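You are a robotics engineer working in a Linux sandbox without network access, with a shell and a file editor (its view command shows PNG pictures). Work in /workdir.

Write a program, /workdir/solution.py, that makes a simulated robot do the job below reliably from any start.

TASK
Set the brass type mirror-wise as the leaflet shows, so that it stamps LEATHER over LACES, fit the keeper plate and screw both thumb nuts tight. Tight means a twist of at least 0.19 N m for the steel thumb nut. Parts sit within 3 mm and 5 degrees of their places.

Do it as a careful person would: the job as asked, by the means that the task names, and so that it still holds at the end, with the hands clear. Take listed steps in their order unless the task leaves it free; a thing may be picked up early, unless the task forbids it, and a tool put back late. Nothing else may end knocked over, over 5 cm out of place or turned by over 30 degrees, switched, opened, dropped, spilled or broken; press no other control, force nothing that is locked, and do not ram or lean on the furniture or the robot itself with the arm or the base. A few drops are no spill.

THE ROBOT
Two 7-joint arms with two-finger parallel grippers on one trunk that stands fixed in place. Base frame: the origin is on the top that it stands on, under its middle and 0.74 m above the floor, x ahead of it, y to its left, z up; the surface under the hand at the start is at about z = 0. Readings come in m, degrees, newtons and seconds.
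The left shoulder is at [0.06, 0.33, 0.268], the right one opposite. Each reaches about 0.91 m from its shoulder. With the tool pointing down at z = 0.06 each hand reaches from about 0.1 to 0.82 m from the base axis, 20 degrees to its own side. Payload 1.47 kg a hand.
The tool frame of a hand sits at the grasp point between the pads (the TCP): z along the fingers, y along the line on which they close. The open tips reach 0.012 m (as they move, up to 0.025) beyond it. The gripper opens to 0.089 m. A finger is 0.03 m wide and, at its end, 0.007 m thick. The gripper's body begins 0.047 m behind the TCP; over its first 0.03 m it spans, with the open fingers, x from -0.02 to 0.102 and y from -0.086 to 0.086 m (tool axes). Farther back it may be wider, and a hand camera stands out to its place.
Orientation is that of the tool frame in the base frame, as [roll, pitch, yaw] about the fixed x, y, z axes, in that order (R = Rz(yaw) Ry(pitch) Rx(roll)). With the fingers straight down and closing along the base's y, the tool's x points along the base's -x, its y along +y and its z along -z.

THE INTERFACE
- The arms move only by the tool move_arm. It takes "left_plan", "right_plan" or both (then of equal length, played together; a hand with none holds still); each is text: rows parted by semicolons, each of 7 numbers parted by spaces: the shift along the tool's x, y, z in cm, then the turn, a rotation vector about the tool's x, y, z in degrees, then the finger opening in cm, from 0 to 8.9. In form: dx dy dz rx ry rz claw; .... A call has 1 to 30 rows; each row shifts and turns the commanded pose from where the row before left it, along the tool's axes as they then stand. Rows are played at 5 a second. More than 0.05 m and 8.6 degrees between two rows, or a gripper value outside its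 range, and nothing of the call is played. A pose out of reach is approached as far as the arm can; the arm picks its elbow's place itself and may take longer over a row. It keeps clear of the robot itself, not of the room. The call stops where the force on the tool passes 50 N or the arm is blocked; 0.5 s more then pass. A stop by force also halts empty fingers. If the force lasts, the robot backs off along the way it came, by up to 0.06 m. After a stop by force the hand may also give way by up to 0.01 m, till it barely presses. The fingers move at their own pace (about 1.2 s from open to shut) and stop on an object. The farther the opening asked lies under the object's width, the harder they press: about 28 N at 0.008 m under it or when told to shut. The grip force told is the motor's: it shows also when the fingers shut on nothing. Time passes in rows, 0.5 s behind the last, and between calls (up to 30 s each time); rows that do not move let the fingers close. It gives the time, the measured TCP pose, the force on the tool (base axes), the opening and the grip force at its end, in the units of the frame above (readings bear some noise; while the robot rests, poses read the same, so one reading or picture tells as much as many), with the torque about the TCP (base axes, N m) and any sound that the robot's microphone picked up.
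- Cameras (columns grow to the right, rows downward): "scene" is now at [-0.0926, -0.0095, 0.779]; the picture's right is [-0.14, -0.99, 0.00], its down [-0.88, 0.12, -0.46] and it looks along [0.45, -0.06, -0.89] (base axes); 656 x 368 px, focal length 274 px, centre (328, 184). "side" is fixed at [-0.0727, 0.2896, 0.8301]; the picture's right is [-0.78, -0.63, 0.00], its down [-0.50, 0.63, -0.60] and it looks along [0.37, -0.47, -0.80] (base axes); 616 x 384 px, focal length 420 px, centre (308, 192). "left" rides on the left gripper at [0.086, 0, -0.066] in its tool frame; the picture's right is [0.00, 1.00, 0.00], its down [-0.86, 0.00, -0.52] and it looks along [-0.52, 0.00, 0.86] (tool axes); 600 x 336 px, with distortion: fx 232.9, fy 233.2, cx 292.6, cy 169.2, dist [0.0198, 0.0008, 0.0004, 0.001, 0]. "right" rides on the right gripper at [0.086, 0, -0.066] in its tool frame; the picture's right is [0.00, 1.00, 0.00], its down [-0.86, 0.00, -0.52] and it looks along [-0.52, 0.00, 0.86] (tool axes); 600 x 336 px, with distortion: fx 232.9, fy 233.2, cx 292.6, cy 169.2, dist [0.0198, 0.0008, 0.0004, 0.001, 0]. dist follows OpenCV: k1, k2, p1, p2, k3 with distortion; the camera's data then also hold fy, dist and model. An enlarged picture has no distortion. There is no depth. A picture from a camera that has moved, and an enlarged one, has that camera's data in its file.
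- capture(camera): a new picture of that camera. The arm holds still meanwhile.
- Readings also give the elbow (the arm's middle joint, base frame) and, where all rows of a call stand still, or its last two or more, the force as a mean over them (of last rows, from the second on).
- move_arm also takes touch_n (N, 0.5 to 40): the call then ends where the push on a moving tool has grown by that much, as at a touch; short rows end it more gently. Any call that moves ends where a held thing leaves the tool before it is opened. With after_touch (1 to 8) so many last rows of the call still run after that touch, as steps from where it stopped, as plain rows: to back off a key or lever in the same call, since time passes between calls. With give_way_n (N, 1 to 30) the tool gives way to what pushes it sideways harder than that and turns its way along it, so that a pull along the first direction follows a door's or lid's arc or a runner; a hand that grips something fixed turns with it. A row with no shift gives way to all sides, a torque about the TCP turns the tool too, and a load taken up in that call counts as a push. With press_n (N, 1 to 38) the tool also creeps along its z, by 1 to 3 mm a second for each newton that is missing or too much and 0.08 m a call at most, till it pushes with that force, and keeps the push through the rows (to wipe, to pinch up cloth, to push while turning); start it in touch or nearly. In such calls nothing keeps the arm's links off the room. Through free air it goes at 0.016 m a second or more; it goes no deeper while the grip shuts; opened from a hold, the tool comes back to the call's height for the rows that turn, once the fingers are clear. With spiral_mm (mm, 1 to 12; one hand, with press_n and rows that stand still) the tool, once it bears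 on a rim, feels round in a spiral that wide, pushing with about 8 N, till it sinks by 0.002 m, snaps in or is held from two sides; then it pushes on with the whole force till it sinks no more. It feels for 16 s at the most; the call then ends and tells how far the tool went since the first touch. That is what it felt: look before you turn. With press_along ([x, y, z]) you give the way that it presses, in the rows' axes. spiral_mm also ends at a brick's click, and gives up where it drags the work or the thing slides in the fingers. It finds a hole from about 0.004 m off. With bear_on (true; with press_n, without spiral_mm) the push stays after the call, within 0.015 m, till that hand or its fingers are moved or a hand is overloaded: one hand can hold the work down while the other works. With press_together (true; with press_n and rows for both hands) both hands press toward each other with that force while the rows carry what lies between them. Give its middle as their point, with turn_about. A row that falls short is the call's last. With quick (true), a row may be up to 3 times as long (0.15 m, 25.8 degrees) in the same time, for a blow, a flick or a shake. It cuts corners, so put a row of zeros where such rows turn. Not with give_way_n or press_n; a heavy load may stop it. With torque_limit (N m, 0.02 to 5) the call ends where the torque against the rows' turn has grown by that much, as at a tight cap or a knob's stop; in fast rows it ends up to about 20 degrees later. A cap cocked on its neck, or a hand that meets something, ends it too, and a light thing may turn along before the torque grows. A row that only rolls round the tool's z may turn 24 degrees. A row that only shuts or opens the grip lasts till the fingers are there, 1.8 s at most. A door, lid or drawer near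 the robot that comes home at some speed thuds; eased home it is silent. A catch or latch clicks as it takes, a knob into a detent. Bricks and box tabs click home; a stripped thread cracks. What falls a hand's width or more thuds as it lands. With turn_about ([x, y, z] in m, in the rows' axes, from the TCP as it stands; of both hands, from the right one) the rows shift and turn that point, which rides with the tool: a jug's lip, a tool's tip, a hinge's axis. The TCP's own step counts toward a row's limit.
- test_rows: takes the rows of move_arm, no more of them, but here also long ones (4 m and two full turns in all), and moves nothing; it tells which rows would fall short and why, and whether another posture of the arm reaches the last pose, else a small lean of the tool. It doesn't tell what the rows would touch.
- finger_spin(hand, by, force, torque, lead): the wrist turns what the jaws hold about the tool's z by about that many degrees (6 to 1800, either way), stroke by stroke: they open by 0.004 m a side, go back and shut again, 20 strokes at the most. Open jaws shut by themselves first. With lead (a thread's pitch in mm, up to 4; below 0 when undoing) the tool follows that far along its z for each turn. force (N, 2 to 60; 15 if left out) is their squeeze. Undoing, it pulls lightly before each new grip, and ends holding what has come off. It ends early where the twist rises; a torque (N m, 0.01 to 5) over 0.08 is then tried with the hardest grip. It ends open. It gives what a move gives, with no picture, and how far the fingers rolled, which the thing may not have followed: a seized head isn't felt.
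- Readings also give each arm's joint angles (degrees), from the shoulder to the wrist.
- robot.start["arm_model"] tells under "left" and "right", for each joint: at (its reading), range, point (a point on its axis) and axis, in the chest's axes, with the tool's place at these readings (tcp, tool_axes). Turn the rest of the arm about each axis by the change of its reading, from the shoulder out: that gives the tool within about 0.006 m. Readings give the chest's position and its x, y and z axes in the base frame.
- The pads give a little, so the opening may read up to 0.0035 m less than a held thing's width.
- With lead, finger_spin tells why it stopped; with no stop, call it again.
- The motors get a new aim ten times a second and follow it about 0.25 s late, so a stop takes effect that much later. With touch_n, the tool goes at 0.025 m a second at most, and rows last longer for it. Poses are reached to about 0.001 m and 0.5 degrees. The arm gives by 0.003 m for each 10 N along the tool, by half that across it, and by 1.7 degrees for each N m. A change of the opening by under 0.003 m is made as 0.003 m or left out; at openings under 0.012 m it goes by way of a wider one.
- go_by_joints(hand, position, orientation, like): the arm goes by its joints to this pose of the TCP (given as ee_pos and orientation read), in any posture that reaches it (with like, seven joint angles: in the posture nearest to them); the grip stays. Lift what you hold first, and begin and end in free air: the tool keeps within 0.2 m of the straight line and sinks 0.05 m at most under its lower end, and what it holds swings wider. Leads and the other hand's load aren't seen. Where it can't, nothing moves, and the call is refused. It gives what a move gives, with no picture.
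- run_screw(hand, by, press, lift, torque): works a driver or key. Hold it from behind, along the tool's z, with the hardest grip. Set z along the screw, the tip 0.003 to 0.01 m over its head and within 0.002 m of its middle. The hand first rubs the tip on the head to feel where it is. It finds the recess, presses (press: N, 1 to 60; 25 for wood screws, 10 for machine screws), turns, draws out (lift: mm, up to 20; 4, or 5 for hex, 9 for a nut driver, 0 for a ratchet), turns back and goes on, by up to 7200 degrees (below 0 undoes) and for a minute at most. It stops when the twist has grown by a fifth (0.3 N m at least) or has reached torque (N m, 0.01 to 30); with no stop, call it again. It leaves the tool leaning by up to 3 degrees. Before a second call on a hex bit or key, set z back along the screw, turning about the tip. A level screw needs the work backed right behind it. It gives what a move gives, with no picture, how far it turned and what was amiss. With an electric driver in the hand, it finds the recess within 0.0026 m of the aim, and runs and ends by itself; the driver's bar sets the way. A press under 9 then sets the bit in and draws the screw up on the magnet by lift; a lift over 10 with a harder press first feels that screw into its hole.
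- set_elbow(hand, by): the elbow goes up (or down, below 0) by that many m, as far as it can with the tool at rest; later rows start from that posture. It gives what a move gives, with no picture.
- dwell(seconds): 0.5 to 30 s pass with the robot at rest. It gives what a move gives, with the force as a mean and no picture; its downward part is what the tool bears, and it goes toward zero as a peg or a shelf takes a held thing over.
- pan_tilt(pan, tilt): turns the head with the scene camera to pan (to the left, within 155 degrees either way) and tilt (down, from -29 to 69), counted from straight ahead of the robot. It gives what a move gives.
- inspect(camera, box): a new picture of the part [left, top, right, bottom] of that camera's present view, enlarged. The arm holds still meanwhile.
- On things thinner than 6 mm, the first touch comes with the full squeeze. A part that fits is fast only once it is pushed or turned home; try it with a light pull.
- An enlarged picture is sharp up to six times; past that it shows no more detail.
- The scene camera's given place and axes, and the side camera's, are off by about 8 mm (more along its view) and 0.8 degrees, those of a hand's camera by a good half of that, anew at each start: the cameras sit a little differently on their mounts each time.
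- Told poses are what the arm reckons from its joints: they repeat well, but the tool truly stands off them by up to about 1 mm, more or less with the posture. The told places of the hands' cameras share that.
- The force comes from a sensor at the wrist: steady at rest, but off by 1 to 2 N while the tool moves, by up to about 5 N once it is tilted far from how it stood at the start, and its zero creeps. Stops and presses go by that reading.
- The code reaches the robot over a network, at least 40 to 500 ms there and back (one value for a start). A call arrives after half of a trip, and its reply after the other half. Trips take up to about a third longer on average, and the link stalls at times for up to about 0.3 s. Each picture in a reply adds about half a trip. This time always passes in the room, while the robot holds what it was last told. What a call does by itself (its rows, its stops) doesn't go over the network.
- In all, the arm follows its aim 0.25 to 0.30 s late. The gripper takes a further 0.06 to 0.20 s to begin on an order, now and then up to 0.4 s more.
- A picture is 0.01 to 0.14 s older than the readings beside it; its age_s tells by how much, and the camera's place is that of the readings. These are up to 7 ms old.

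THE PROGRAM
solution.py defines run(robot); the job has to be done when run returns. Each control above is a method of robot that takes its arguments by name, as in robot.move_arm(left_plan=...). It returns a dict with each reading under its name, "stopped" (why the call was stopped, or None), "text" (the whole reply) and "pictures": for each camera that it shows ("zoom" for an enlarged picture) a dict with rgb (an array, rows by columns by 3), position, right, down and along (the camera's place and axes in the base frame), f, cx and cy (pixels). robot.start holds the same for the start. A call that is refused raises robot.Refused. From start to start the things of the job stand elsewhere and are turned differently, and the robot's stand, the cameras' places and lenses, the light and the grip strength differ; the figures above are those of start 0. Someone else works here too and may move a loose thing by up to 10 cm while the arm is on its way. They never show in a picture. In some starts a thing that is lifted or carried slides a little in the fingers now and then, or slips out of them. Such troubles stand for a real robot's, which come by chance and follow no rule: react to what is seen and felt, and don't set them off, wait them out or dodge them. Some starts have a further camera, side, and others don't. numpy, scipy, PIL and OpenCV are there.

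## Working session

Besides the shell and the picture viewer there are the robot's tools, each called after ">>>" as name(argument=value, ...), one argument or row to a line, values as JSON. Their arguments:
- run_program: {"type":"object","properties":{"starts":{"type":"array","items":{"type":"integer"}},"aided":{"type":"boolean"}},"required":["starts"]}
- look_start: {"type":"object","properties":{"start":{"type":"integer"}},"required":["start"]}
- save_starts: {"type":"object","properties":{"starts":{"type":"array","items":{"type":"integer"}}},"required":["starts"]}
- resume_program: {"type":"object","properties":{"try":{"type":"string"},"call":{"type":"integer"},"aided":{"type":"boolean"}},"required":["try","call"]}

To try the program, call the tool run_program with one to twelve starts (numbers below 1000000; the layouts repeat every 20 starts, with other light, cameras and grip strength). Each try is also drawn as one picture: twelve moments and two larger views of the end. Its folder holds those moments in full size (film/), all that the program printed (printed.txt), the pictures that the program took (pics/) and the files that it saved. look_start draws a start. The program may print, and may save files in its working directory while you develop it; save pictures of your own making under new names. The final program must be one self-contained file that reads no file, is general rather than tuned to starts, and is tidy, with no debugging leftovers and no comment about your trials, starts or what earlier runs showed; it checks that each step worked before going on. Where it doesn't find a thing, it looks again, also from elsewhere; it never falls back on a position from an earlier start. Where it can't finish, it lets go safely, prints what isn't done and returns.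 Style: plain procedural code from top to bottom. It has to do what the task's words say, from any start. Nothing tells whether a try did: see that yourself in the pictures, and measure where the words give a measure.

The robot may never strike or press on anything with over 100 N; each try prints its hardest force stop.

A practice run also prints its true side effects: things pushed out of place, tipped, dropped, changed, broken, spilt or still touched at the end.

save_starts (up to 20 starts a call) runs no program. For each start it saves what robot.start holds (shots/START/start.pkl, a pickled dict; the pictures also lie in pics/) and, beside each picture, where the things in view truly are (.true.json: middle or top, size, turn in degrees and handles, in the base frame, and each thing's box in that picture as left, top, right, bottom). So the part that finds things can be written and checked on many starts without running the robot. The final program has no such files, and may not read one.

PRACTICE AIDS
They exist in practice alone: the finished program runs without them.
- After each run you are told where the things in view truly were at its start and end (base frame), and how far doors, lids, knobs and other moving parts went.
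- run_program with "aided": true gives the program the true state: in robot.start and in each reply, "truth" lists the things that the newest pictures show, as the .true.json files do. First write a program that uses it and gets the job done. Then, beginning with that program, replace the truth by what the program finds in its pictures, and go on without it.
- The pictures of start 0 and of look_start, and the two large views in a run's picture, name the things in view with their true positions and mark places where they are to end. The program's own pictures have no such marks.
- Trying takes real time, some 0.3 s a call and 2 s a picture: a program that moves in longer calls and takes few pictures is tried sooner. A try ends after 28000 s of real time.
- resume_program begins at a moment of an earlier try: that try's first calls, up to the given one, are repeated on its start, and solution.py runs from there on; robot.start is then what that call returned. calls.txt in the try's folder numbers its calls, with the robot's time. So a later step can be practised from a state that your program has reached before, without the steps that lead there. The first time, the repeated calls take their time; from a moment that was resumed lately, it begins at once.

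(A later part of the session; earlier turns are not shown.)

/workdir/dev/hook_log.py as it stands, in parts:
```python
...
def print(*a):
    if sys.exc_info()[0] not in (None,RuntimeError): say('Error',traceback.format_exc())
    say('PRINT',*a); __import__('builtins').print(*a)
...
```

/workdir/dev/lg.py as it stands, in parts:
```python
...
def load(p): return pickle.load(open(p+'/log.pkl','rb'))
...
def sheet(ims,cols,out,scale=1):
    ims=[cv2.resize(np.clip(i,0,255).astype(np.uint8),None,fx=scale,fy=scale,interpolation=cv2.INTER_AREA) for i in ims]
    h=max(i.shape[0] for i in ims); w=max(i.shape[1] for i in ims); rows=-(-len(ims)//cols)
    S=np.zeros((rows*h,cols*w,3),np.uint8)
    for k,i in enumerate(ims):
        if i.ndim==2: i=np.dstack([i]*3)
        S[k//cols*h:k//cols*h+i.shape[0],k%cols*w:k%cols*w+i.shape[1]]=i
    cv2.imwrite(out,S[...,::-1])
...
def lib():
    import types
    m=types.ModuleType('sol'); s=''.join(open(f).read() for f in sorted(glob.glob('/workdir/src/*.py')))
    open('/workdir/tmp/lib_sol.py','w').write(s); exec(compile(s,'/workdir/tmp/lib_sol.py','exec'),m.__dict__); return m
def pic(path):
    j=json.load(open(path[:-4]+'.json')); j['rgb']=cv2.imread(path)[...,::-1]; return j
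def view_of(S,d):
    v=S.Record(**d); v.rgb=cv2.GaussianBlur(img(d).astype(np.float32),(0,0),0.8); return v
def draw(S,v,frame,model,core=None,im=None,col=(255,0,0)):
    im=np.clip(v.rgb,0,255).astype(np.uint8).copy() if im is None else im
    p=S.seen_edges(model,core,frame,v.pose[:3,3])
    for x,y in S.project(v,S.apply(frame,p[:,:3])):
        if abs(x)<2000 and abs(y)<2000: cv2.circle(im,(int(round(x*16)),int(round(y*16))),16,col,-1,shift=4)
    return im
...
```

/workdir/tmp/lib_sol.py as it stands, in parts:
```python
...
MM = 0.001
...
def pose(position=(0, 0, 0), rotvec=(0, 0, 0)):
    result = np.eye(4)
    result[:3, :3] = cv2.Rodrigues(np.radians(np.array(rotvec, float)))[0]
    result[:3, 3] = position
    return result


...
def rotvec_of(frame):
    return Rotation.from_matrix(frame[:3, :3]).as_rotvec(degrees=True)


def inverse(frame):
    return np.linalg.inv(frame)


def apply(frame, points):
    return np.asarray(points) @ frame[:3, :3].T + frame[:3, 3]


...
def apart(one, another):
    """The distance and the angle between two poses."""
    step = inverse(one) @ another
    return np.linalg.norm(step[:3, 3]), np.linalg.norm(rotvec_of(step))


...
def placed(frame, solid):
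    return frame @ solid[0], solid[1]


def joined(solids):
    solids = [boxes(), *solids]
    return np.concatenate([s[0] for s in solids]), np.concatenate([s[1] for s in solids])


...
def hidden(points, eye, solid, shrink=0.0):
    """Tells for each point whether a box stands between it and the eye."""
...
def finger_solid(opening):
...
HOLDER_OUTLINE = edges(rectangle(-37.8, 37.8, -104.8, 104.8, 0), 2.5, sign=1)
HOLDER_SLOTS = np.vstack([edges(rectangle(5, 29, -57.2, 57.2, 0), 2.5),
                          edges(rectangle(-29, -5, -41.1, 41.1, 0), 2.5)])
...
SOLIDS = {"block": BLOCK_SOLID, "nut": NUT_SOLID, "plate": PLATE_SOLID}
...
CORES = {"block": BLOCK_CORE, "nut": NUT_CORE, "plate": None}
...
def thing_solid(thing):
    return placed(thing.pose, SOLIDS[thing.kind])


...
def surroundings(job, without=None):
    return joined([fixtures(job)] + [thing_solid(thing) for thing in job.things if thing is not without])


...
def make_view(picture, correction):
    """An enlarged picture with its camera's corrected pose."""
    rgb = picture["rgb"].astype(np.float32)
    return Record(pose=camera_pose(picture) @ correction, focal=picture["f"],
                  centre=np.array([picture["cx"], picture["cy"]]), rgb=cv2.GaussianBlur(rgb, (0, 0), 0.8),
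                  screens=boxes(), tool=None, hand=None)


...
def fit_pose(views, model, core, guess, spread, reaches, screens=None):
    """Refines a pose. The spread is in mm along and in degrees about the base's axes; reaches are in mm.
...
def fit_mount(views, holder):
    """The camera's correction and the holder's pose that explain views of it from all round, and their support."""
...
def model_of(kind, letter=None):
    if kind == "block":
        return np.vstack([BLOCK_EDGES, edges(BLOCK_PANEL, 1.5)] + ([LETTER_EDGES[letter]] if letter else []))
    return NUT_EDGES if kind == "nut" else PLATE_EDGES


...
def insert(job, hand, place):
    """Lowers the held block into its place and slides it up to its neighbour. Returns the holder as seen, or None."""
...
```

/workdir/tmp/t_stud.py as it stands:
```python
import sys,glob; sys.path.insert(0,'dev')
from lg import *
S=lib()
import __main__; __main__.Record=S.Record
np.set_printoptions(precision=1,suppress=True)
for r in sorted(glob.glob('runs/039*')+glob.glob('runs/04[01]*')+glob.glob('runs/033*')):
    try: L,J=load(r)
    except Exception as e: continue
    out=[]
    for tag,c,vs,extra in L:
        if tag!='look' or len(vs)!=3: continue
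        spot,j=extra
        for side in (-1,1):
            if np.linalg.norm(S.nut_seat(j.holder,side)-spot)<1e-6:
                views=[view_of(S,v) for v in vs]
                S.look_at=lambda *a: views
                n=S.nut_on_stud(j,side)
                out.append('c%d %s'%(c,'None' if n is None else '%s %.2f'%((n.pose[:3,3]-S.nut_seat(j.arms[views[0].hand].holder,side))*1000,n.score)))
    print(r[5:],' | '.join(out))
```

View /workdir/tmp/o.png

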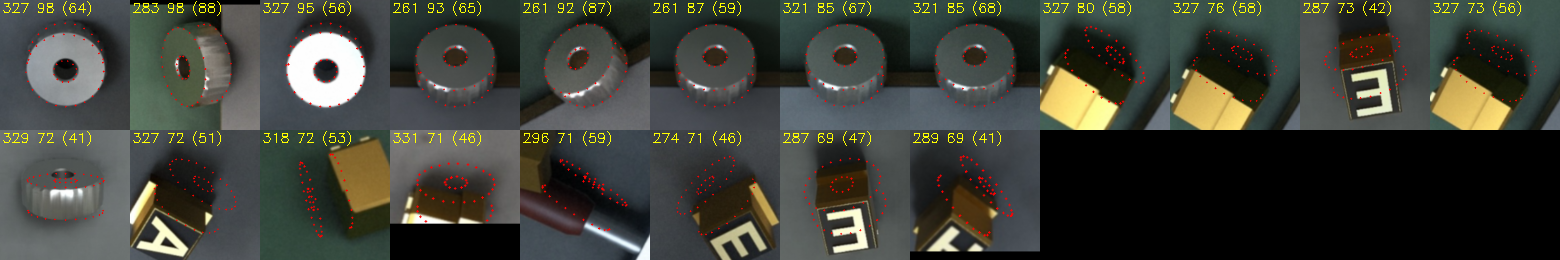

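```bash
cd /workdir; sed -i "s#glob.glob('runs/039\*')+glob.glob('runs/04\[01\]\*')+glob.glob('runs/033\*')#glob.glob('runs/04[12]*')+glob.glob('runs/033*')+glob.glob('runs/040_start31[356]')#" tmp/t_stud.py; (OMP_NUM_THREADS=1 python3 tmp/t_stud.py | sed 's/  */ /g' > tmp/stud.txt &) ; cat > tmp/t_margins.py <<'E'
import sys,glob,collections; sys.path.insert(0,'dev')
from lg import *
S=lib(); MM=S.MM
import __main__; __main__.Record=S.Record
np.set_printoptions(precision=2,suppress=True,linewidth=200)
P=collections.defaultdict(list); H=[]
for r in sorted(glob.glob('runs/039*')+glob.glob('runs/04*')):
    L,J=load(r)
    for tag,c,vs,extra in L:
        if tag=='pick':
            hand,target,j=extra; v=view_of(S,vs[0])
            t=min(j.things,key=lambda t:np.linalg.norm(t.pose[:3,3]-target))
            o=[]
            for last in ((0.8,),(0.8,1.2)):
                f,s=S.fit_pose([v],S.model_of(t.kind,t.letter),S.CORES[t.kind],t.pose,(2,2,.1,.2,.2,.01 if t.kind=='nut' else 2),(3,2,1.2,*last),S.surroundings(j,t)); o+=[s,S.apart(f,t.pose)[0]*1000]
            P[t.kind].append((*o,r[5:],c))
        if tag=='sight_holder':
            hand,target,j=extra; v=view_of(S,vs[0]); arm=j.arms[hand]
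            scr=[S.thing_solid(t) for t in j.things]+[S.placed(v.tool@arm.grip.held,S.SOLIDS[arm.load.kind])]
            o=[]
            for re in ((2,1.2,.8),(4,3,2,1.2,.8)):
                f,s=S.fit_pose([v],S.HOLDER_OUTLINE,None,arm.holder,(1,.05 if arm.load.kind=='block' else 1,.01,.01,.01,.3),re,S.joined(scr)); o+=[s,(f@S.inverse(arm.holder)@np.append(target,1))[:2]*1000-target[:2]*1000]
            H.append((*o,r[5:],c,arm.load.kind))
for k,v in P.items():
    print(k,len(v),np.percentile([x[0] for x in v],[0,2,5,10,25,50]),'dist',np.percentile([x[1] for x in v],[50,90,98,100]))
    for x in sorted(v)[:9]: print('   ',np.array(x[:4]),x[4:])
print(len(H),np.percentile([h[0] for h in H],[0,1,2,5,10,50]),np.percentile([h[2] for h in H],[0,1,2,5,10,50]))
for h in H:
    if min(h[0],h[2])<0.72 or np.linalg.norm(h[1]-h[3])>0.25: print('%.2f'%h[0],h[1],'%.2f'%h[2],h[3],h[4:])
E
OMP_NUM_THREADS=1 python3 tmp/t_margins.py; sleep 20; cat tmp/stud.txt
```

```text
block 581 [0.   0.71 0.76 0.81 0.91 0.98] dist [0.59 1.3  2.04 2.56]
    [0. 0. 0. 0.] ('040_start319', 290)
    [0. 0. 0. 0.] ('042_start338', 275)
    [0. 0. 0. 0.] ('041_start318', 693)
    [0. 0. 0. 0.] ('040_start306', 245)
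    [0.06 0.71 0.07 0.82] ('041_start331', 599)
    [0.16 0.53 0.15 0.56] ('042_start324', 259)
    [0.6  0.98 0.8  1.02] ('042_start320', 678)
    [0.64 1.08 0.82 1.11] ('042_start325', 434)
    [0.65 0.67 0.73 0.66] ('042_start324', 437)
plate 32 [0.55 0.56 0.58 0.6  0.66 0.71] dist [0.76 1.07 1.58 1.74]
    [0.55 0.88 0.79 0.85] ('039_start306', 1207)
    [0.57 0.22 0.86 0.21] ('040_start313', 1033)
    [0.58 0.86 0.81 0.86] ('040_start306', 1097)
    [0.59 0.15 0.84 0.19] ('042_start338', 1019)
    [0.61 0.92 0.73 0.86] ('041_start317', 1066)
    [0.62 0.37 0.75 0.4 ] ('039_start308', 881)
    [0.62 0.94 0.81 0.98] ('041_start331', 1077)
    [0.65 0.53 0.74 0.55] ('042_start327', 2224)
    [0.66 1.07 0.74 1.06] ('041_start337', 1129)
nut 71 [0.   0.39 0.79 0.86 0.9  0.92] dist [0.62 1.37 1.96 2.59]
    [0. 0. 0. 0.] ('042_start327', 2287)
    [0.18 0.62 0.23 0.67] ('039_start302', 878)
    [0.7  0.5  0.78 0.47] ('042_start323', 1106)
    [0.77 0.55 0.81 0.54] ('042_start322', 1150)
    [0.82 0.93 0.9  0.94] ('042_start329', 863)
    [0.84 0.36 0.87 0.38] ('042_start329', 963)
    [0.86 0.34 0.87 0.38] ('041_start317', 1416)
    [0.86 0.46 0.85 0.43] ('041_start317', 1386)
    [0.87 1.33 0.89 1.34] ('041_start331', 1208)
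445 [0.   0.69 0.75 0.86 0.92 0.99] [0.4  0.73 0.8  0.87 0.92 0.99]
0.62 [-0.69 -0.29] 0.62 [-0.69 -0.28] ('040_start316', 856, 'plate')
0.74 [-0.16  0.93] 0.98 [-1.66  0.63] ('042_start321', 1259, 'nut')
0.52 [ 0.65 -1.19] 0.51 [ 0.65 -1.19] ('042_start324', 1016, 'plate')
0.00 [-0.35 -0.01] 0.40 [-2.03 -0.06] ('042_start327', 860, 'block')
0.44 [-1.06 -1.33] 1.00 [-2.23 -1.24] ('042_start327', 2346, 'nut')
0.67 [-0.18 -0.25] 0.67 [-0.18 -0.27] ('042_start329', 698, 'plate')
033_start280 c1255 None | c1302 None | c1363 None | c1437 None | c1651 [-0.5 -0.3 0.2] 1.09 | c1680 [-0.9 -0.1 -0.2] 1.09 | c1739 [ 0.2 -0.3 0.1] 1.13
033_start282 c1597 None | c1654 None | c1756 [-0.7 0.1 -0.5] 1.12 | c1825 [ 0.1 -0.6 -0.8] 1.17
033_start283 c1539 [-0.4 0.1 0.2] 1.08 | c1571 None | c1646 [-0.9 -0. -0.4] 1.11
033_start287 c2501 None | c2555 None | c2605 None | c2693 None | c2781 [ 0.1 -0.6 0.4] 1.21 | c2930 None | c3043 [-1.8 -0.1 -0. ] 1.15
033_start289 c1809 None | c1857 None | c1944 None | c2135 [ 0. -0.7 0.4] 1.14 | c2190 [ 0.1 -1. 0.5] 1.10
033_start294 c1885 [-1.8 -0.5 -0.3] 1.18 | c1949 None | c2017 [-0.2 -0.3 -0. ] 1.15
033_start295 c1767 None | c1855 [-1.4 -0.3 0.1] 1.08 | c1913 [ 0.2 -0.3 0.3] 1.05
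033_start296 c2004 None | c2083 [-0.6 -0.1 -0.5] 1.02 | c2148 [-1. -0.7 -0.2] 1.09
040_start313 c1153 [-2.2 0.2 -0.2] 1.03 | c1219 [ 0.3 0.2 -0.1] 1.06
040_start315 c1049 [-1.2 0.3 0.2] 1.10 | c1104 [0.5 0.2 0.4] 1.11
040_start316 c966 [-0. -0.5 -0.1] 1.12 | c1024 [ 0.1 -0.8 0.4] 1.06
041_start317 c1190 None | c1379 [-1.1 -0.4 0.5] 1.11 | c1468 [-0.9 -0.2 0.1] 1.11
041_start318 c1284 [-0.7 0.4 -0.3] 1.15 | c1347 [-0.4 0.4 -0.3] 1.13
041_start331 c1192 [-0.5 -0. 0.4] 1.16 | c1260 [-0.3 -0.2 0. ] 1.09
041_start337 c1245 [-1.9 0.5 -0.1] 1.11 | c1724 [-0.6 -0.1 -0.2] 1.12 | c1757 [-1. -0. -0.3] 1.14 | c1826 [-1.2 -0.4 0. ] 1.10
042_start320 c1076 [-0.8 -1.1 0.1] 1.14 | c1143 [ 0.5 -0.2 0. ] 1.14
042_start321 c1306 [-1.1 0.7 -0.6] 1.04 | c1395 [ 0.6 0.5 -0.2] 1.08
042_start322 c1143 [-0.1 -0.3 0.1] 1.18 | c1210 [ 0.4 -0.2 0. ] 1.13
042_start323 c1099 [-0.4 -0.1 -0.4] 1.06 | c1192 [-1.2 -0. -0.2] 1.14
042_start324 c1128 [-0.9 0.5 0.2] 1.10 | c1204 [-0.1 -0.4 -0. ] 1.17
042_start325 c1030 [-1.1 0.2 -0.9] 1.03 | c1097 [ 0.1 -0.3 -0.5] 1.21
042_start326 c1082 [-0.6 -0.8 -0. ] 1.17 | c1145 [-0.1 -0.7 -0.1] 1.09
042_start327 c2307 None | c2379 None | c2931 None
042_start329 c842 None | c956 [-0.9 -0.4 -0.4] 1.17 | c1023 [-0.2 0.1 -0. ] 1.16
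042_start334 c1160 [-0.1 0. -0.2] 1.13 | c1252 [-0.5 0.1 -0.1] 1.22
042_start335 c2551 [-0.6 0.6 -0.1] 1.17 | c2617 [ 0.8 0.1 -0.4] 1.18
042_start338 c1142 [-0.7 -0.3 -0.2] 1.14 | c1203 [-0.8 0. -0.4] 1.13
```

```bash
cd /workdir; cat > tmp/v_sh.py <<'E'
import sys,glob,collections; sys.path.insert(0,'dev')
from lg import *
S=lib(); MM=S.MM
import __main__; __main__.Record=S.Record
np.set_printoptions(precision=2,suppress=True,linewidth=200)
ims=[]
for r,cc in (('040_start316',856),('042_start324',1016),('042_start327',860),('042_start329',698)):
    L,J=load('runs/'+r)
    for tag,c,vs,extra in L:
        if tag=='sight_holder' and c==cc:
            hand,target,j=extra; v=view_of(S,vs[0]); arm=j.arms[hand]
            scr=S.joined([S.thing_solid(t) for t in j.things]+[S.placed(v.tool@arm.grip.held,S.SOLIDS[arm.load.kind])])
            for re in ((4,3,2,1.2,.8),(4,3,2,1.2,1.2),(4,3,3,2,2,1.2,1.2)):
                f,s=S.fit_pose([v],S.HOLDER_OUTLINE,None,arm.holder,(1,.05 if arm.load.kind=='block' else 1,.01,.01,.01,.3),re,scr); print(r,re,s,(f-arm.holder)[:3,3]*1000,S.rotvec_of(f@S.inverse(arm.holder)))
            pts=S.apply(f,S.HOLDER_OUTLINE[:,:3]); eye=v.pose[:3,3]
            free=~S.hidden(pts,eye,v.screens,-.5*MM)&~S.hidden(pts,eye,scr,.7*MM)
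            ims.append(draw(S,v,f,S.HOLDER_OUTLINE[free]))
sheet(ims,2,'tmp/o.png',1.35)
E
python3 tmp/v_sh.py
```

```text
040_start316 (4, 3, 2, 1.2, 0.8) 0.625 [-0.69 -0.28  0.  ] [ 0.   -0.   -0.29]
040_start316 (4, 3, 2, 1.2, 1.2) 0.65 [-0.65 -0.3   0.  ] [ 0.   -0.   -0.26]
040_start316 (4, 3, 3, 2, 2, 1.2, 1.2) 0.65 [-0.65 -0.28  0.  ] [ 0.   -0.   -0.26]
042_start324 (4, 3, 2, 1.2, 0.8) 0.5093167701863354 [ 0.65 -1.19  0.  ] [ 0.  -0.   0.1]
042_start324 (4, 3, 2, 1.2, 1.2) 0.5217391304347826 [ 0.65 -1.19  0.  ] [ 0.   -0.    0.08]
042_start324 (4, 3, 3, 2, 2, 1.2, 1.2) 0.5217391304347826 [ 0.65 -1.2   0.  ] [ 0.   -0.    0.09]
042_start327 (4, 3, 2, 1.2, 0.8) 0.3950617283950617 [-1.86 -0.    0.  ] [-0.    0.   -0.19]
042_start327 (4, 3, 2, 1.2, 1.2) 0.6666666666666666 [-1.88 -0.    0.  ] [-0.    0.   -0.21]
042_start327 (4, 3, 3, 2, 2, 1.2, 1.2) 0.6790123456790124 [-1.88 -0.    0.  ] [-0.    0.   -0.21]
042_start329 (4, 3, 2, 1.2, 0.8) 0.6712328767123288 [-0.18 -0.27 -0.  ] [-0.    0.   -0.12]
042_start329 (4, 3, 2, 1.2, 1.2) 0.6712328767123288 [-0.19 -0.26 -0.  ] [ 0.    0.   -0.12]
042_start329 (4, 3, 3, 2, 2, 1.2, 1.2) 0.6643835616438356 [-0.18 -0.26  0.  ] [-0.    0.   -0.12]
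```

View /workdir/tmp/o.png

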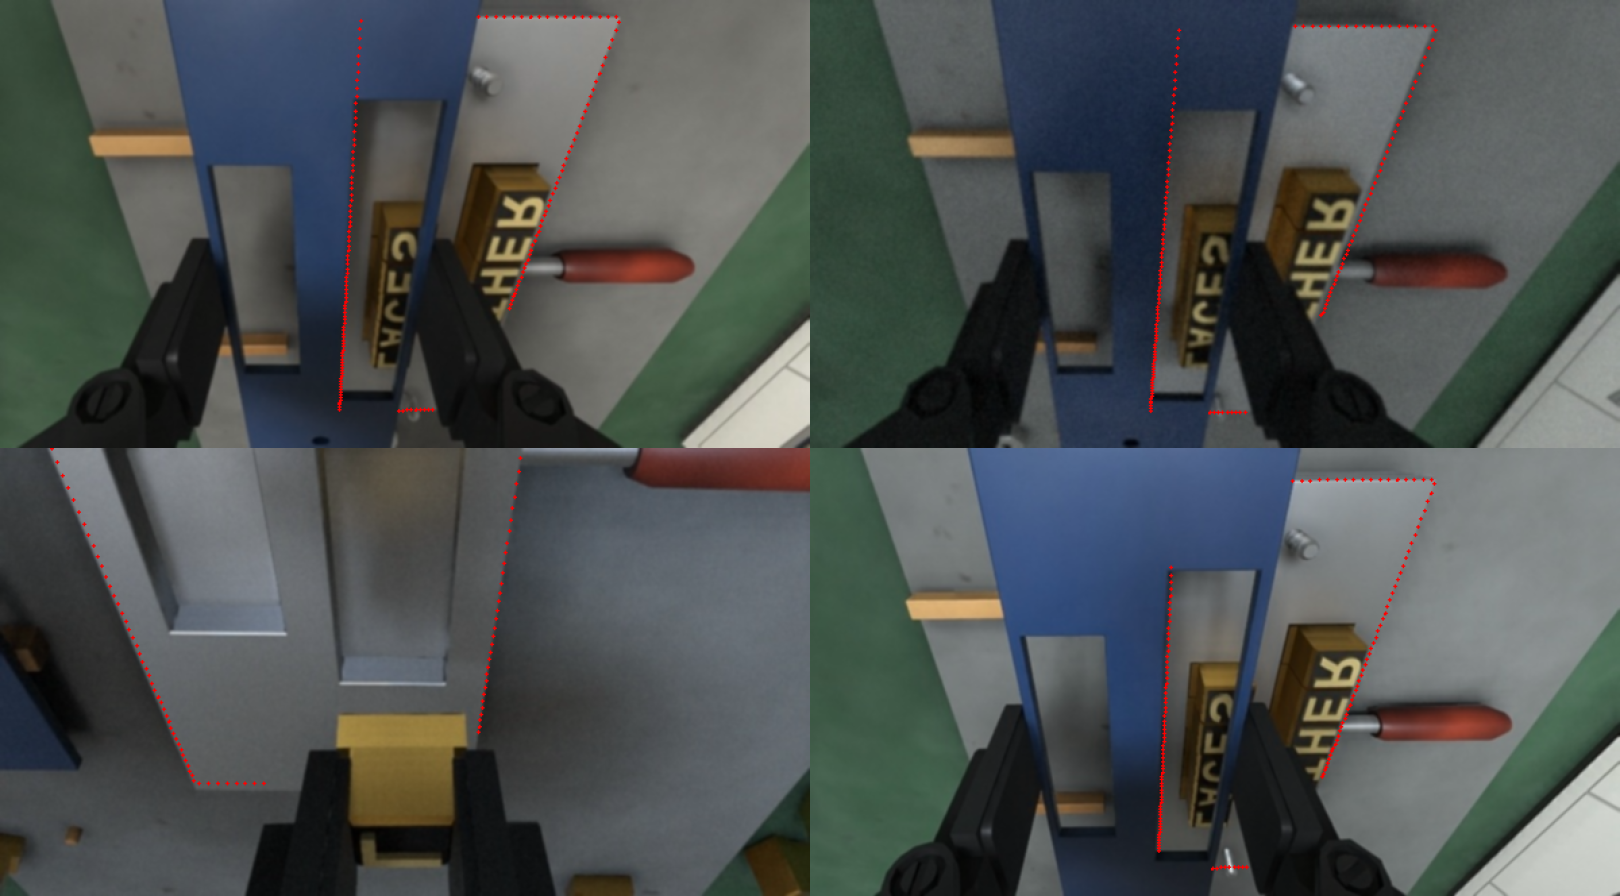

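```bash
cd /workdir; cat > tmp/t_cal.py <<'E'
import sys,glob,collections; sys.path.insert(0,'dev')
from lg import *
S=lib(); MM=S.MM
import __main__; __main__.Record=S.Record
np.set_printoptions(precision=2,suppress=True,linewidth=200)
def calviews(r,hand):
    L,J=load(r); j=L[0][3][-1]
    fs=sorted(glob.glob(r+'/pics/0*_zoom.png'))
    ps=[pic(f) for f in fs[:22]]
    ps=[p for p in ps if p['position'][2]<0.5][:16]
    ps=ps[:8] if hand=='left' else ps[8:]
    vs=[]
    for p in ps:
        v=S.make_view(p,np.eye(4)); v.tool=v.pose@S.inverse(j.arms[hand].mount); v.screens=S.placed(v.tool,S.finger_solid(S.OPEN)); vs.append(v)
    return vs,j
if __name__=='__main__':
    r,hand=sys.argv[1:3]
    vs,j=calviews(r,hand)
    c,h,s=S.fit_mount(vs,j.bench); print(c[:3,3]*1000,S.rotvec_of(c),h[:3,3]*1000,S.rotvec_of(h),s)
    ims=[]
    for v in vs:
        v.pose=v.pose@c
        f,s=S.fit_pose([v],S.HOLDER_OUTLINE,None,h,(3,3,3,.01,.01,1),(3,2,1.2,1)); print((f-h)[:3,3]*1000,S.rotvec_of(f@S.inverse(h))[2].round(2),round(s,2))
        ims.append(draw(S,v,h,np.vstack([S.HOLDER_OUTLINE[::2],S.HOLDER_SLOTS[::2]])))
    sheet(ims,3,'tmp/o.png',0.9)
E
python3 tmp/t_cal.py runs/042_start327 right; python3 tmp/t_cal.py runs/042_start335 right;  python3 tmp/t_cal.py runs/042_start327 left
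```

```text
[5.81 1.62 3.45] [ 0.4  -0.16  0.25] [300.86  64.8   30.  ] [-0.01 -0.04 -0.22] 0.9928571428571429
[0.16 0.03 0.02] 0.04 1.0
[-0.17 -0.03  0.2 ] 0.02 1.0
[0.06 0.1  0.07] 0.01 0.99
[-0.24  0.4   0.21] -0.07 0.98
[-0.1   0.04  0.11] 0.04 1.0
[ 0.19 -0.17 -0.08] 0.05 1.0
[-0.11 -0.31  0.69] -0.02 0.99
[-0.01 -0.53  0.15] -0.01 0.99
[-1.94  0.41  1.44] [ 0.07 -0.35 -0.36] [350.03 -71.21  30.  ] [-0.03  0.05 -0.44] 0.8465909090909091
[-0.    0.29 -0.21] 0.04 1.0
[ 0.13 -0.28 -0.36] -0.0 1.0
[0.03 0.14 0.43] -0.01 1.0
[-0.06  0.43  0.2 ] -0.05 0.98
[-0.76  0.21 -0.2 ] -0.0 1.0
[-0.08 -0.02 -0.28] 0.02 1.0
[ 0.   -0.53  0.  ] -0.06 0.99
[-0.02 -0.4   0.15] -0.02 0.99
[ 0.38  3.62 -6.91] [ 0.14  0.82 -0.57] [300.06  64.78  30.  ] [ 0.18 -0.07  0.49] 0.9760705289672544
[-0.03 -0.03 -0.26] 0.03 1.0
[ 0.08 -0.04 -0.15] -0.04 1.0
[ 0.01 -0.2   0.01] -0.04 0.99
[-0.07 -0.22  0.24] 0.03 1.0
[ 0.19  0.48 -0.14] 0.06 1.0
[-0.23 -0.02 -0.1 ] 0.07 1.0
[0.12 0.16 0.47] 0.01 0.99
[-0.05  0.23  0.08] -0.02 0.99
```

View /workdir/tmp/o.png

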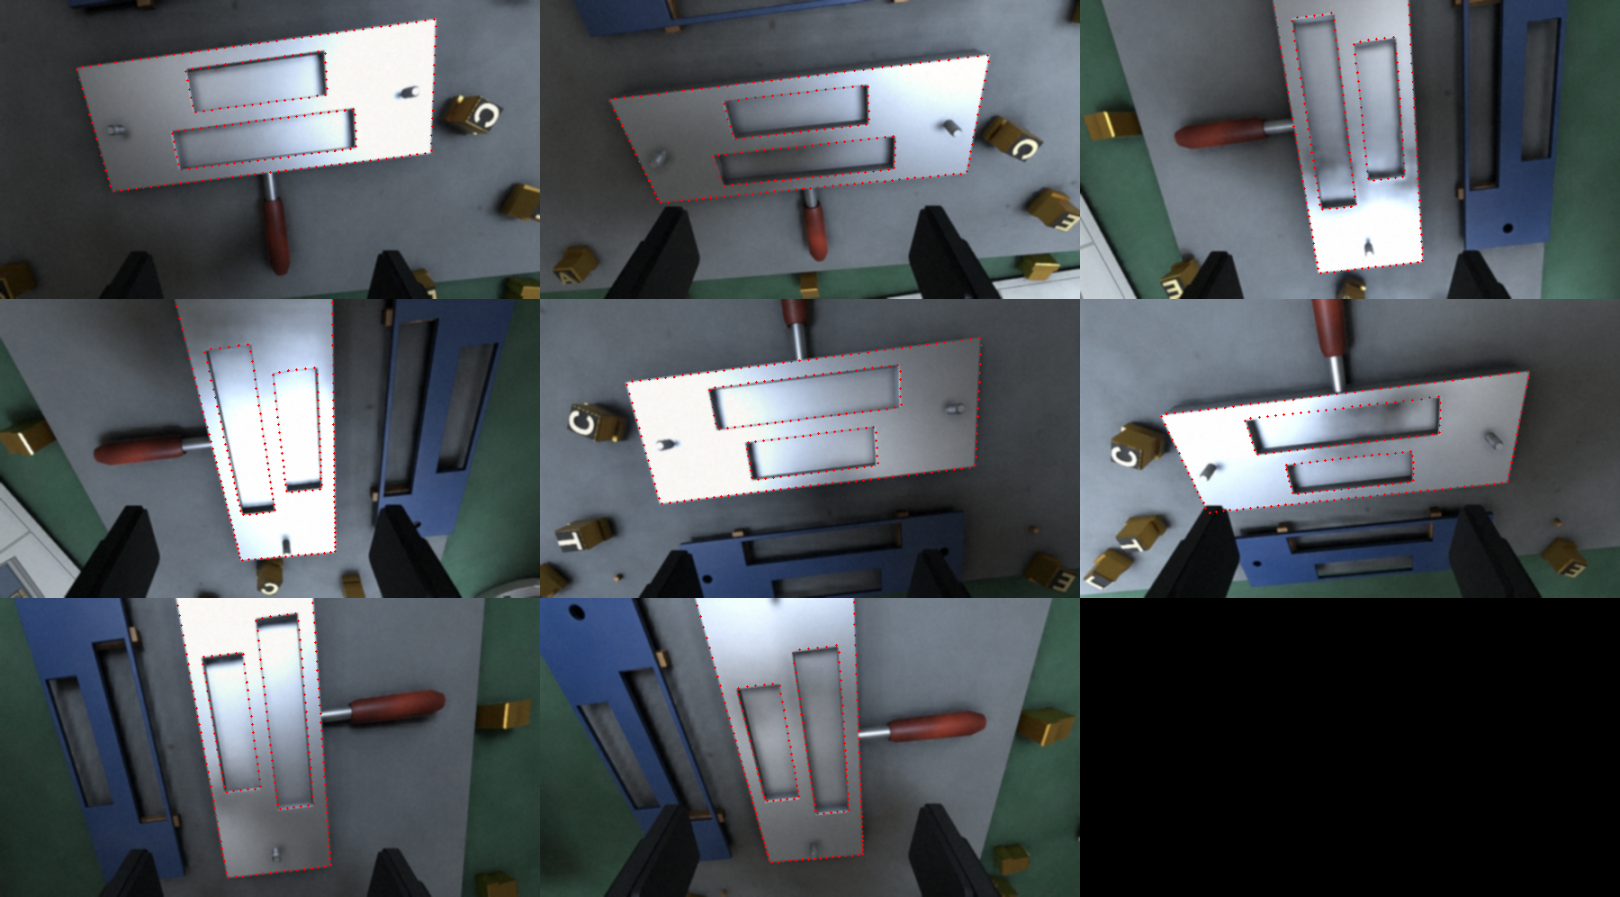

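```bash
cd /workdir && ls src dev && wc -l src/*.py && grep -n "def sight_holder" -A60 src/b_type.py
```

```text
dev:
arm0.py
base.py
brief.sh
brief2.sh
build.py
cal0.py
dims.py
fk.py
glyph0.py
glyph1.py
hook_cal.py
hook_collect.py
hook_elbow.py
hook_fault.py
hook_fault2.py
hook_finger.py
hook_ins.py
hook_log.py
hook_nut1.py
lg.py
meas0.py
meas1.py
meas2.py
mkresume.py
mont.py
sub.py
t_block.py
t_ih2.py
t_inhand.py
t_ins.py
t_nut.py
t_plan.py
t_plan2.py
t_post.py
t_route.py
t_setup.py
t_sh.py
t_spots.py
vis0.py

src:
1_head.py
2_geom.py
3_shapes.py
4_motion.py
5_vision.py
6_setup.py
7_things.py
8_stock.py
9_grips.py
a_handle.py
b_type.py
c_plate.py
d_nuts.py
e_run.py
    41 src/1_head.py
   127 src/2_geom.py
   124 src/3_shapes.py
   221 src/4_motion.py
   213 src/5_vision.py
   119 src/6_setup.py
   261 src/7_things.py
   193 src/8_stock.py
   177 src/9_grips.py
   192 src/a_handle.py
   164 src/b_type.py
    74 src/c_plate.py
   143 src/d_nuts.py
    37 src/e_run.py
  2086 total
14:def sight_holder(job, hand, target, span, lengthwise=1.0):
15-    """The holder's pose as this hand's camera shows it from where it is now."""
16-    arm = job.arms[hand]
17-    view = hand_view(job, hand, target, span)
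18-    screens = [thing_solid(thing) for thing in job.things]
19-    if arm.load is not None:
20-        screens.append(placed(view.tool @ arm.grip.held, SOLIDS[arm.load.kind]))
21-    frame, support = fit_pose([view], HOLDER_OUTLINE, None, arm.holder, (1, lengthwise, 0.01, 0.01, 0.01, 0.3),
22-                              (2, 1.2, 0.8), joined(screens))
23-    return frame if support > 0.5 else None
24-
25-
26-def feel_for_fit(job, hand):
27-    """Lets the load, which bears on a rim, feel round in a small spiral until it sinks."""
28-    play(job, hand, [job.arms[hand].aim] * 3, press_n=6, spiral_mm=3)
29-    job.holder_in_doubt = True
30-
31-
32-def insert(job, hand, place):
33-    """Lowers the held block into its place and slides it up to its neighbour. Returns the holder as seen, or None."""
34-    arm = job.arms[hand]
35-
36-    def tool_at(gap, height, aside=0.0):
37-        return holder @ pose((aside, gap, height)) @ place.local @ inverse(arm.grip.held)
38-
39-    def offset():
40-        """Where the block is from its place: aside, along the slot and up."""
41-        return (tool_pose(job.reading, hand) - tool_at(0, 0))[:3, 3] @ holder[:3, :3]
42-
43-    above, sunk = SLOT_DEPTH + 2.5 * MM, SLOT_DEPTH - 2.5 * MM
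44-    for _ in range(2):
45-        holder, gap = arm.holder, 3 * MM
46-        stopped = travel(job, hand, tool_at(gap, 0.03))
47-        if not still_held(job, hand) or stopped or not look_in_hand(job, hand):
48-            return None
49-        holder = sight_holder(job, hand, (job.holder @ place.local)[:3, 3], 0.17, 0.05)
50-        if holder is None or not np.isfinite(suits_slot(job, place, 0)(hand, arm.grip.held[None], arm.grip.width)):
51-            return None
52-        stopped = slide(job, hand, tool_at(gap, above), stride=3 * MM, touch_n=5)
53-        if place.last and not stopped:  # there is little room left, so the neighbour is felt for first
54-            slide(job, hand, tool_at(-5 * MM, above), stride=0.7 * MM, touch_n=3)
55-            gap = offset()[1] + MM
56-        if not (stopped or settle(job, hand, tool_at(gap, above))):
57-            slide(job, hand, tool_at(gap, -2.5 * MM), stride=MM, touch_n=8)
58-            if sunk < offset()[2] < above and still_held(job, hand):
59-                feel_for_fit(job, hand)
60-            aside, gap, floor = offset()
61-            if floor < sunk and still_held(job, hand):
62-                slide(job, hand, tool_at(gap, floor + 0.5 * MM, aside))
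63-                for _ in range(0 if place.last else 3):  # rubbing on the way can feel like the neighbour
64-                    slide(job, hand, tool_at(-5 * MM, floor + 0.5 * MM, aside), stride=0.7 * MM, touch_n=3)
65-                    slide(job, hand, tool_pose(job.reading, hand))
66-                    if offset()[1] < 2 * MM:
67-                        break
68-                job.holder_in_doubt |= bool(abs(offset()[1]) > 2.7 * MM)
69-                return holder
70-        lift(job, hand, 0.02)
71-        if not still_held(job, hand):
72-            return None
73-    return None
74-
```

```bash
cd /workdir && grep -n "def sits_in" -A60 src/b_type.py; grep -n "def pick" -A75 src/a_handle.py
```

```text
76:def sits_in(views, place, holder):
77-    """Tells whether the views show the right letter standing in a place."""
78-    nominal = holder @ place.local
79-    fits = [fit_pose(views, LETTER_EDGES[place.letter], None, nominal @ pose((-slack, 0, 0)), (1.5, 1.5, 0.3, 1, 1, 2),
80-                     (2, 1.2, 0.8, 0.5)) for slack in (0, 1.6 * MM)]
81-    frame, support = max(fits, key=SUPPORT)
82-    letter, frame, likeness = read_letter(views, frame)
83-    distance, angle = apart(frame, nominal)
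84-    return support > 0.6 and likeness > 0.7 and letter == place.letter and distance < 2.7 * MM and angle < 4
85-
86-
87-def review_type(job):
88-    """Looks over the letters set so far. From a faulty one on, a row counts as loose. Tells whether all are sound."""
89-    track_holder(job)
90-    faulty = [place for place in job.places if place.block is not None]
91-    for spot in ((0, 0, 0.016), (0, -0.03, 0.016), (0, 0.03, 0.016)):
92-        views = look_at(job, apply(job.holder, spot), CLOSE_LOOKS, 0.19) if faulty else []
93-        if views:
94-            holder, _ = fit_pose(views, HOLDER_OUTLINE, None, job.arms[views[0].hand].holder,
95-                                 (1, 1, 0.01, 0.01, 0.01, 0.3), (2, 1.2, 0.8), surroundings(job))
96-            faulty = [place for place in faulty if not sits_in(views, place, holder)]
97-    for place in job.places:
98-        if place.block and any(bad.word == place.word and bad.local[1, 3] <= place.local[1, 3] for bad in faulty):
99-            place.block.done, place.block = False, None
100-    return not faulty
101-
102-
103-def stray_on_holder(job):
104-    """A loose block or nut that lies on the holder, the one nearest to the rows' open ends, or None."""
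105-    strays = [(apply(inverse(job.holder), thing.pose[:3, 3]), thing) for thing in job.things
106-              if not thing.done and thing.kind != "plate"]
107-    strays = [(y + 10 * z, thing) for (x, y, z), thing in strays if abs(x) < 0.04 and abs(y) < 0.107]
108-    return max(strays, key=RATING, default=(0, None))[1]
109-
110-
111-def next_block(job, letter):
112-    """The loose block that has this letter or, if none shows it, one whose face is hidden."""
113-    for _ in range(3):
114-        take_stock(job, "block")
115-        loose = [thing for thing in job.things if thing.kind == "block" and not thing.done]
116-        fitting = [block for block in loose if block.letter in (letter, None)]
117-        if fitting:
118-            return min(fitting, key=lambda block: (block.letter is None, round(slant(block.pose[:3, 2]) / 60),
119-                                                   apart(block.pose, job.holder)[0]))
120-        for block in loose:
121-            forget(job, block)
122-    raise RuntimeError(f"no block with the letter {letter} is to be found")
123-
124-
125-def work_on(job, place):
126-    """Takes one step toward filling a place: rights the block for it, or sets it."""
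127-    block, grip = next_block(job, place.letter), None
128-    if block.letter and slant(block.pose[:3, 2]) < 8:
129-        grip = plan_grip(job, block, suits_slot(job, place, 2 * MM))
130-    if grip is None:
131-        rearrange(job, block)
132-    elif pick(job, block, grip):
133-        holder = insert(job, grip.hand, place)
134-        if holder is None:
135-            put_down(job, grip.hand)
136-        else:
19:def pick(job, thing, grip):
20-    """Takes hold of a thing and lifts it. Where that fails, the hand is left empty and the thing is looked for."""
21-    hand, arm = grip.hand, job.arms[grip.hand]
22-    hover = raised(grip.tool, 0.04)
23-    if travel(job, hand, hover, grip.opening):
24-        return False
25-    view = hand_view(job, hand, thing.pose[:3, 3], 0.3 if thing.kind == "plate" else 0.09)
26-    frame, support = fit_pose([view], model_of(thing.kind, thing.letter), CORES[thing.kind], thing.pose,
27-                              (2, 2, 0.1, 0.2, 0.2, 0.01 if thing.kind == "nut" else 2), (3, 2, 1.2, 0.8),
28-                              surroundings(job, thing))
29-    if support > 0.55 and apart(frame, thing.pose)[0] < 3 * MM:
30-        tool = frame @ inverse(thing.pose) @ grip.tool
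31-        if not (settle(job, hand, raised(tool, 0.032)) or slide(job, hand, tool, stride=4 * MM, touch_n=6)):
32-            arm.grip = grip
33-            set_grip(job, hand, grip.width - 8 * MM)
34-            grip.held = pose(apply(inverse(tool_pose(job.reading, hand)), tool[:3, 3]) * [1, 0, 1]) @ grip.held
35-            if holding(job, hand) and not (slide(job, hand, raised(arm.aim, 0.01), stride=3 * MM, touch_n=10)
36-                                           and holding(job, hand)):
37-                forget(job, thing)
38-                arm.load = thing
39-                lift(job, hand, 0.03)
40-                return still_held(job, hand)
41-            set_grip(job, hand, grip.opening)
42-        arm.setbacks.append(tool)
43-        lift(job, hand)
44-    look_again(job, thing)
45-    return False
46-
47-
48-def still_held(job, hand):
49-    """Tells whether the load is still between the fingers; if not, it counts as lost."""
50-    arm = job.arms[hand]
51-    if arm.load is not None and not holding(job, hand):
52-        arm.load, job.lost_at = None, apply(tool_pose(job.reading, hand), arm.grip.held[:3, 3])
53-    return arm.load is not None
54-
55-
56-def look_in_hand(job, hand):
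57-    """Measures how the load sits between the fingers. Tells whether it was made out."""
58-    arm = job.arms[hand]
59-    thing, held = arm.load, arm.grip.held
60-    model, core = model_of(thing.kind, thing.letter), CORES[thing.kind]
61-    view = hand_view(job, hand, apply(arm.aim, held[:3, 3]), 0.3 if thing.kind == "plate" else 0.075)
62-    closing_in = (1.2, 0.8, 0.5) if thing.kind == "block" else (1.5, 1, 0.8)
63-
64-    def fit(guess, spread, reaches):
65-        """A pose near the guess, rated by its support and by how little it has turned since it was gripped."""
66-        def place(numbers, _=None):
67-            return view.tool @ moved_to(pose(rotvec=numbers[3:]) @ guess, guess[:3, 3] + numbers[:3] * MM)
68-
69-        numbers, support = fit_edges([view], model, core, place, np.array(spread), np.array(reaches) * MM)
70-        frame = inverse(view.tool) @ place(numbers)
71-        return support - apart(held, frame)[1] / 200, frame
72-
73-    rating, seen = fit(held, (1.5, 0.7, 0.15, 0.3, 1, 0.7), (2, *closing_in))
74-    slid = (0.5, 1, 0.5), [(0, 0, 0)]  # how freely the load may turn in the fit, and turns to begin from
75-    swung = (0.5, 6, 0.5), [(0, y, 0) for y in (0, -10, 10, -22, 22)]
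76-    askew = (4, 6, 4), [(x, 0, z) for x in (0, -7, 7) for z in (0, -8, 8)]
77-    for play_room, turns in (slid, swung, askew):
78-        if rating < 0.7:
79-            guesses = [moved_to(turn(*angles) @ held, held[:3, 3] + np.array([x, 0, z]) * MM)
80-                       for angles in turns for x in (0, -3, 3, -6, 6) for z in (0, 3, 6)]
81-            rough = sorted((fit(guess, (3, 1, 3, *play_room), (2.5, 1.5)) for guess in guesses), key=RATING)
82-            rival = max((fit(guess, (2, 1, 2, *play_room), closing_in) for _, guess in rough[-4:]), key=RATING)
83-            rating, seen = rival if rival[0] > rating + 0.08 else (rating, seen)
84-    if rating > 0.5:
85-        arm.grip.held = seen
86-    return rating > 0.5
87-
88-
89-def laying_pose(job, hand, spot, yaw):
90-    """The tool's pose that sets the load down on a spot, as nearly upright as the grip allows."""
91-    grip, kind = job.arms[hand].grip, job.arms[hand].load.kind
92-    costs = laying_costs(kind, grip.held[None], grip.width)[0]
93-    attitude = tool_down((0, 0, 0), yaw, TILTS[costs.argmin()] if np.isfinite(costs.min()) else 0)
94-    load = placed(attitude @ grip.held, SOLIDS[kind])
```

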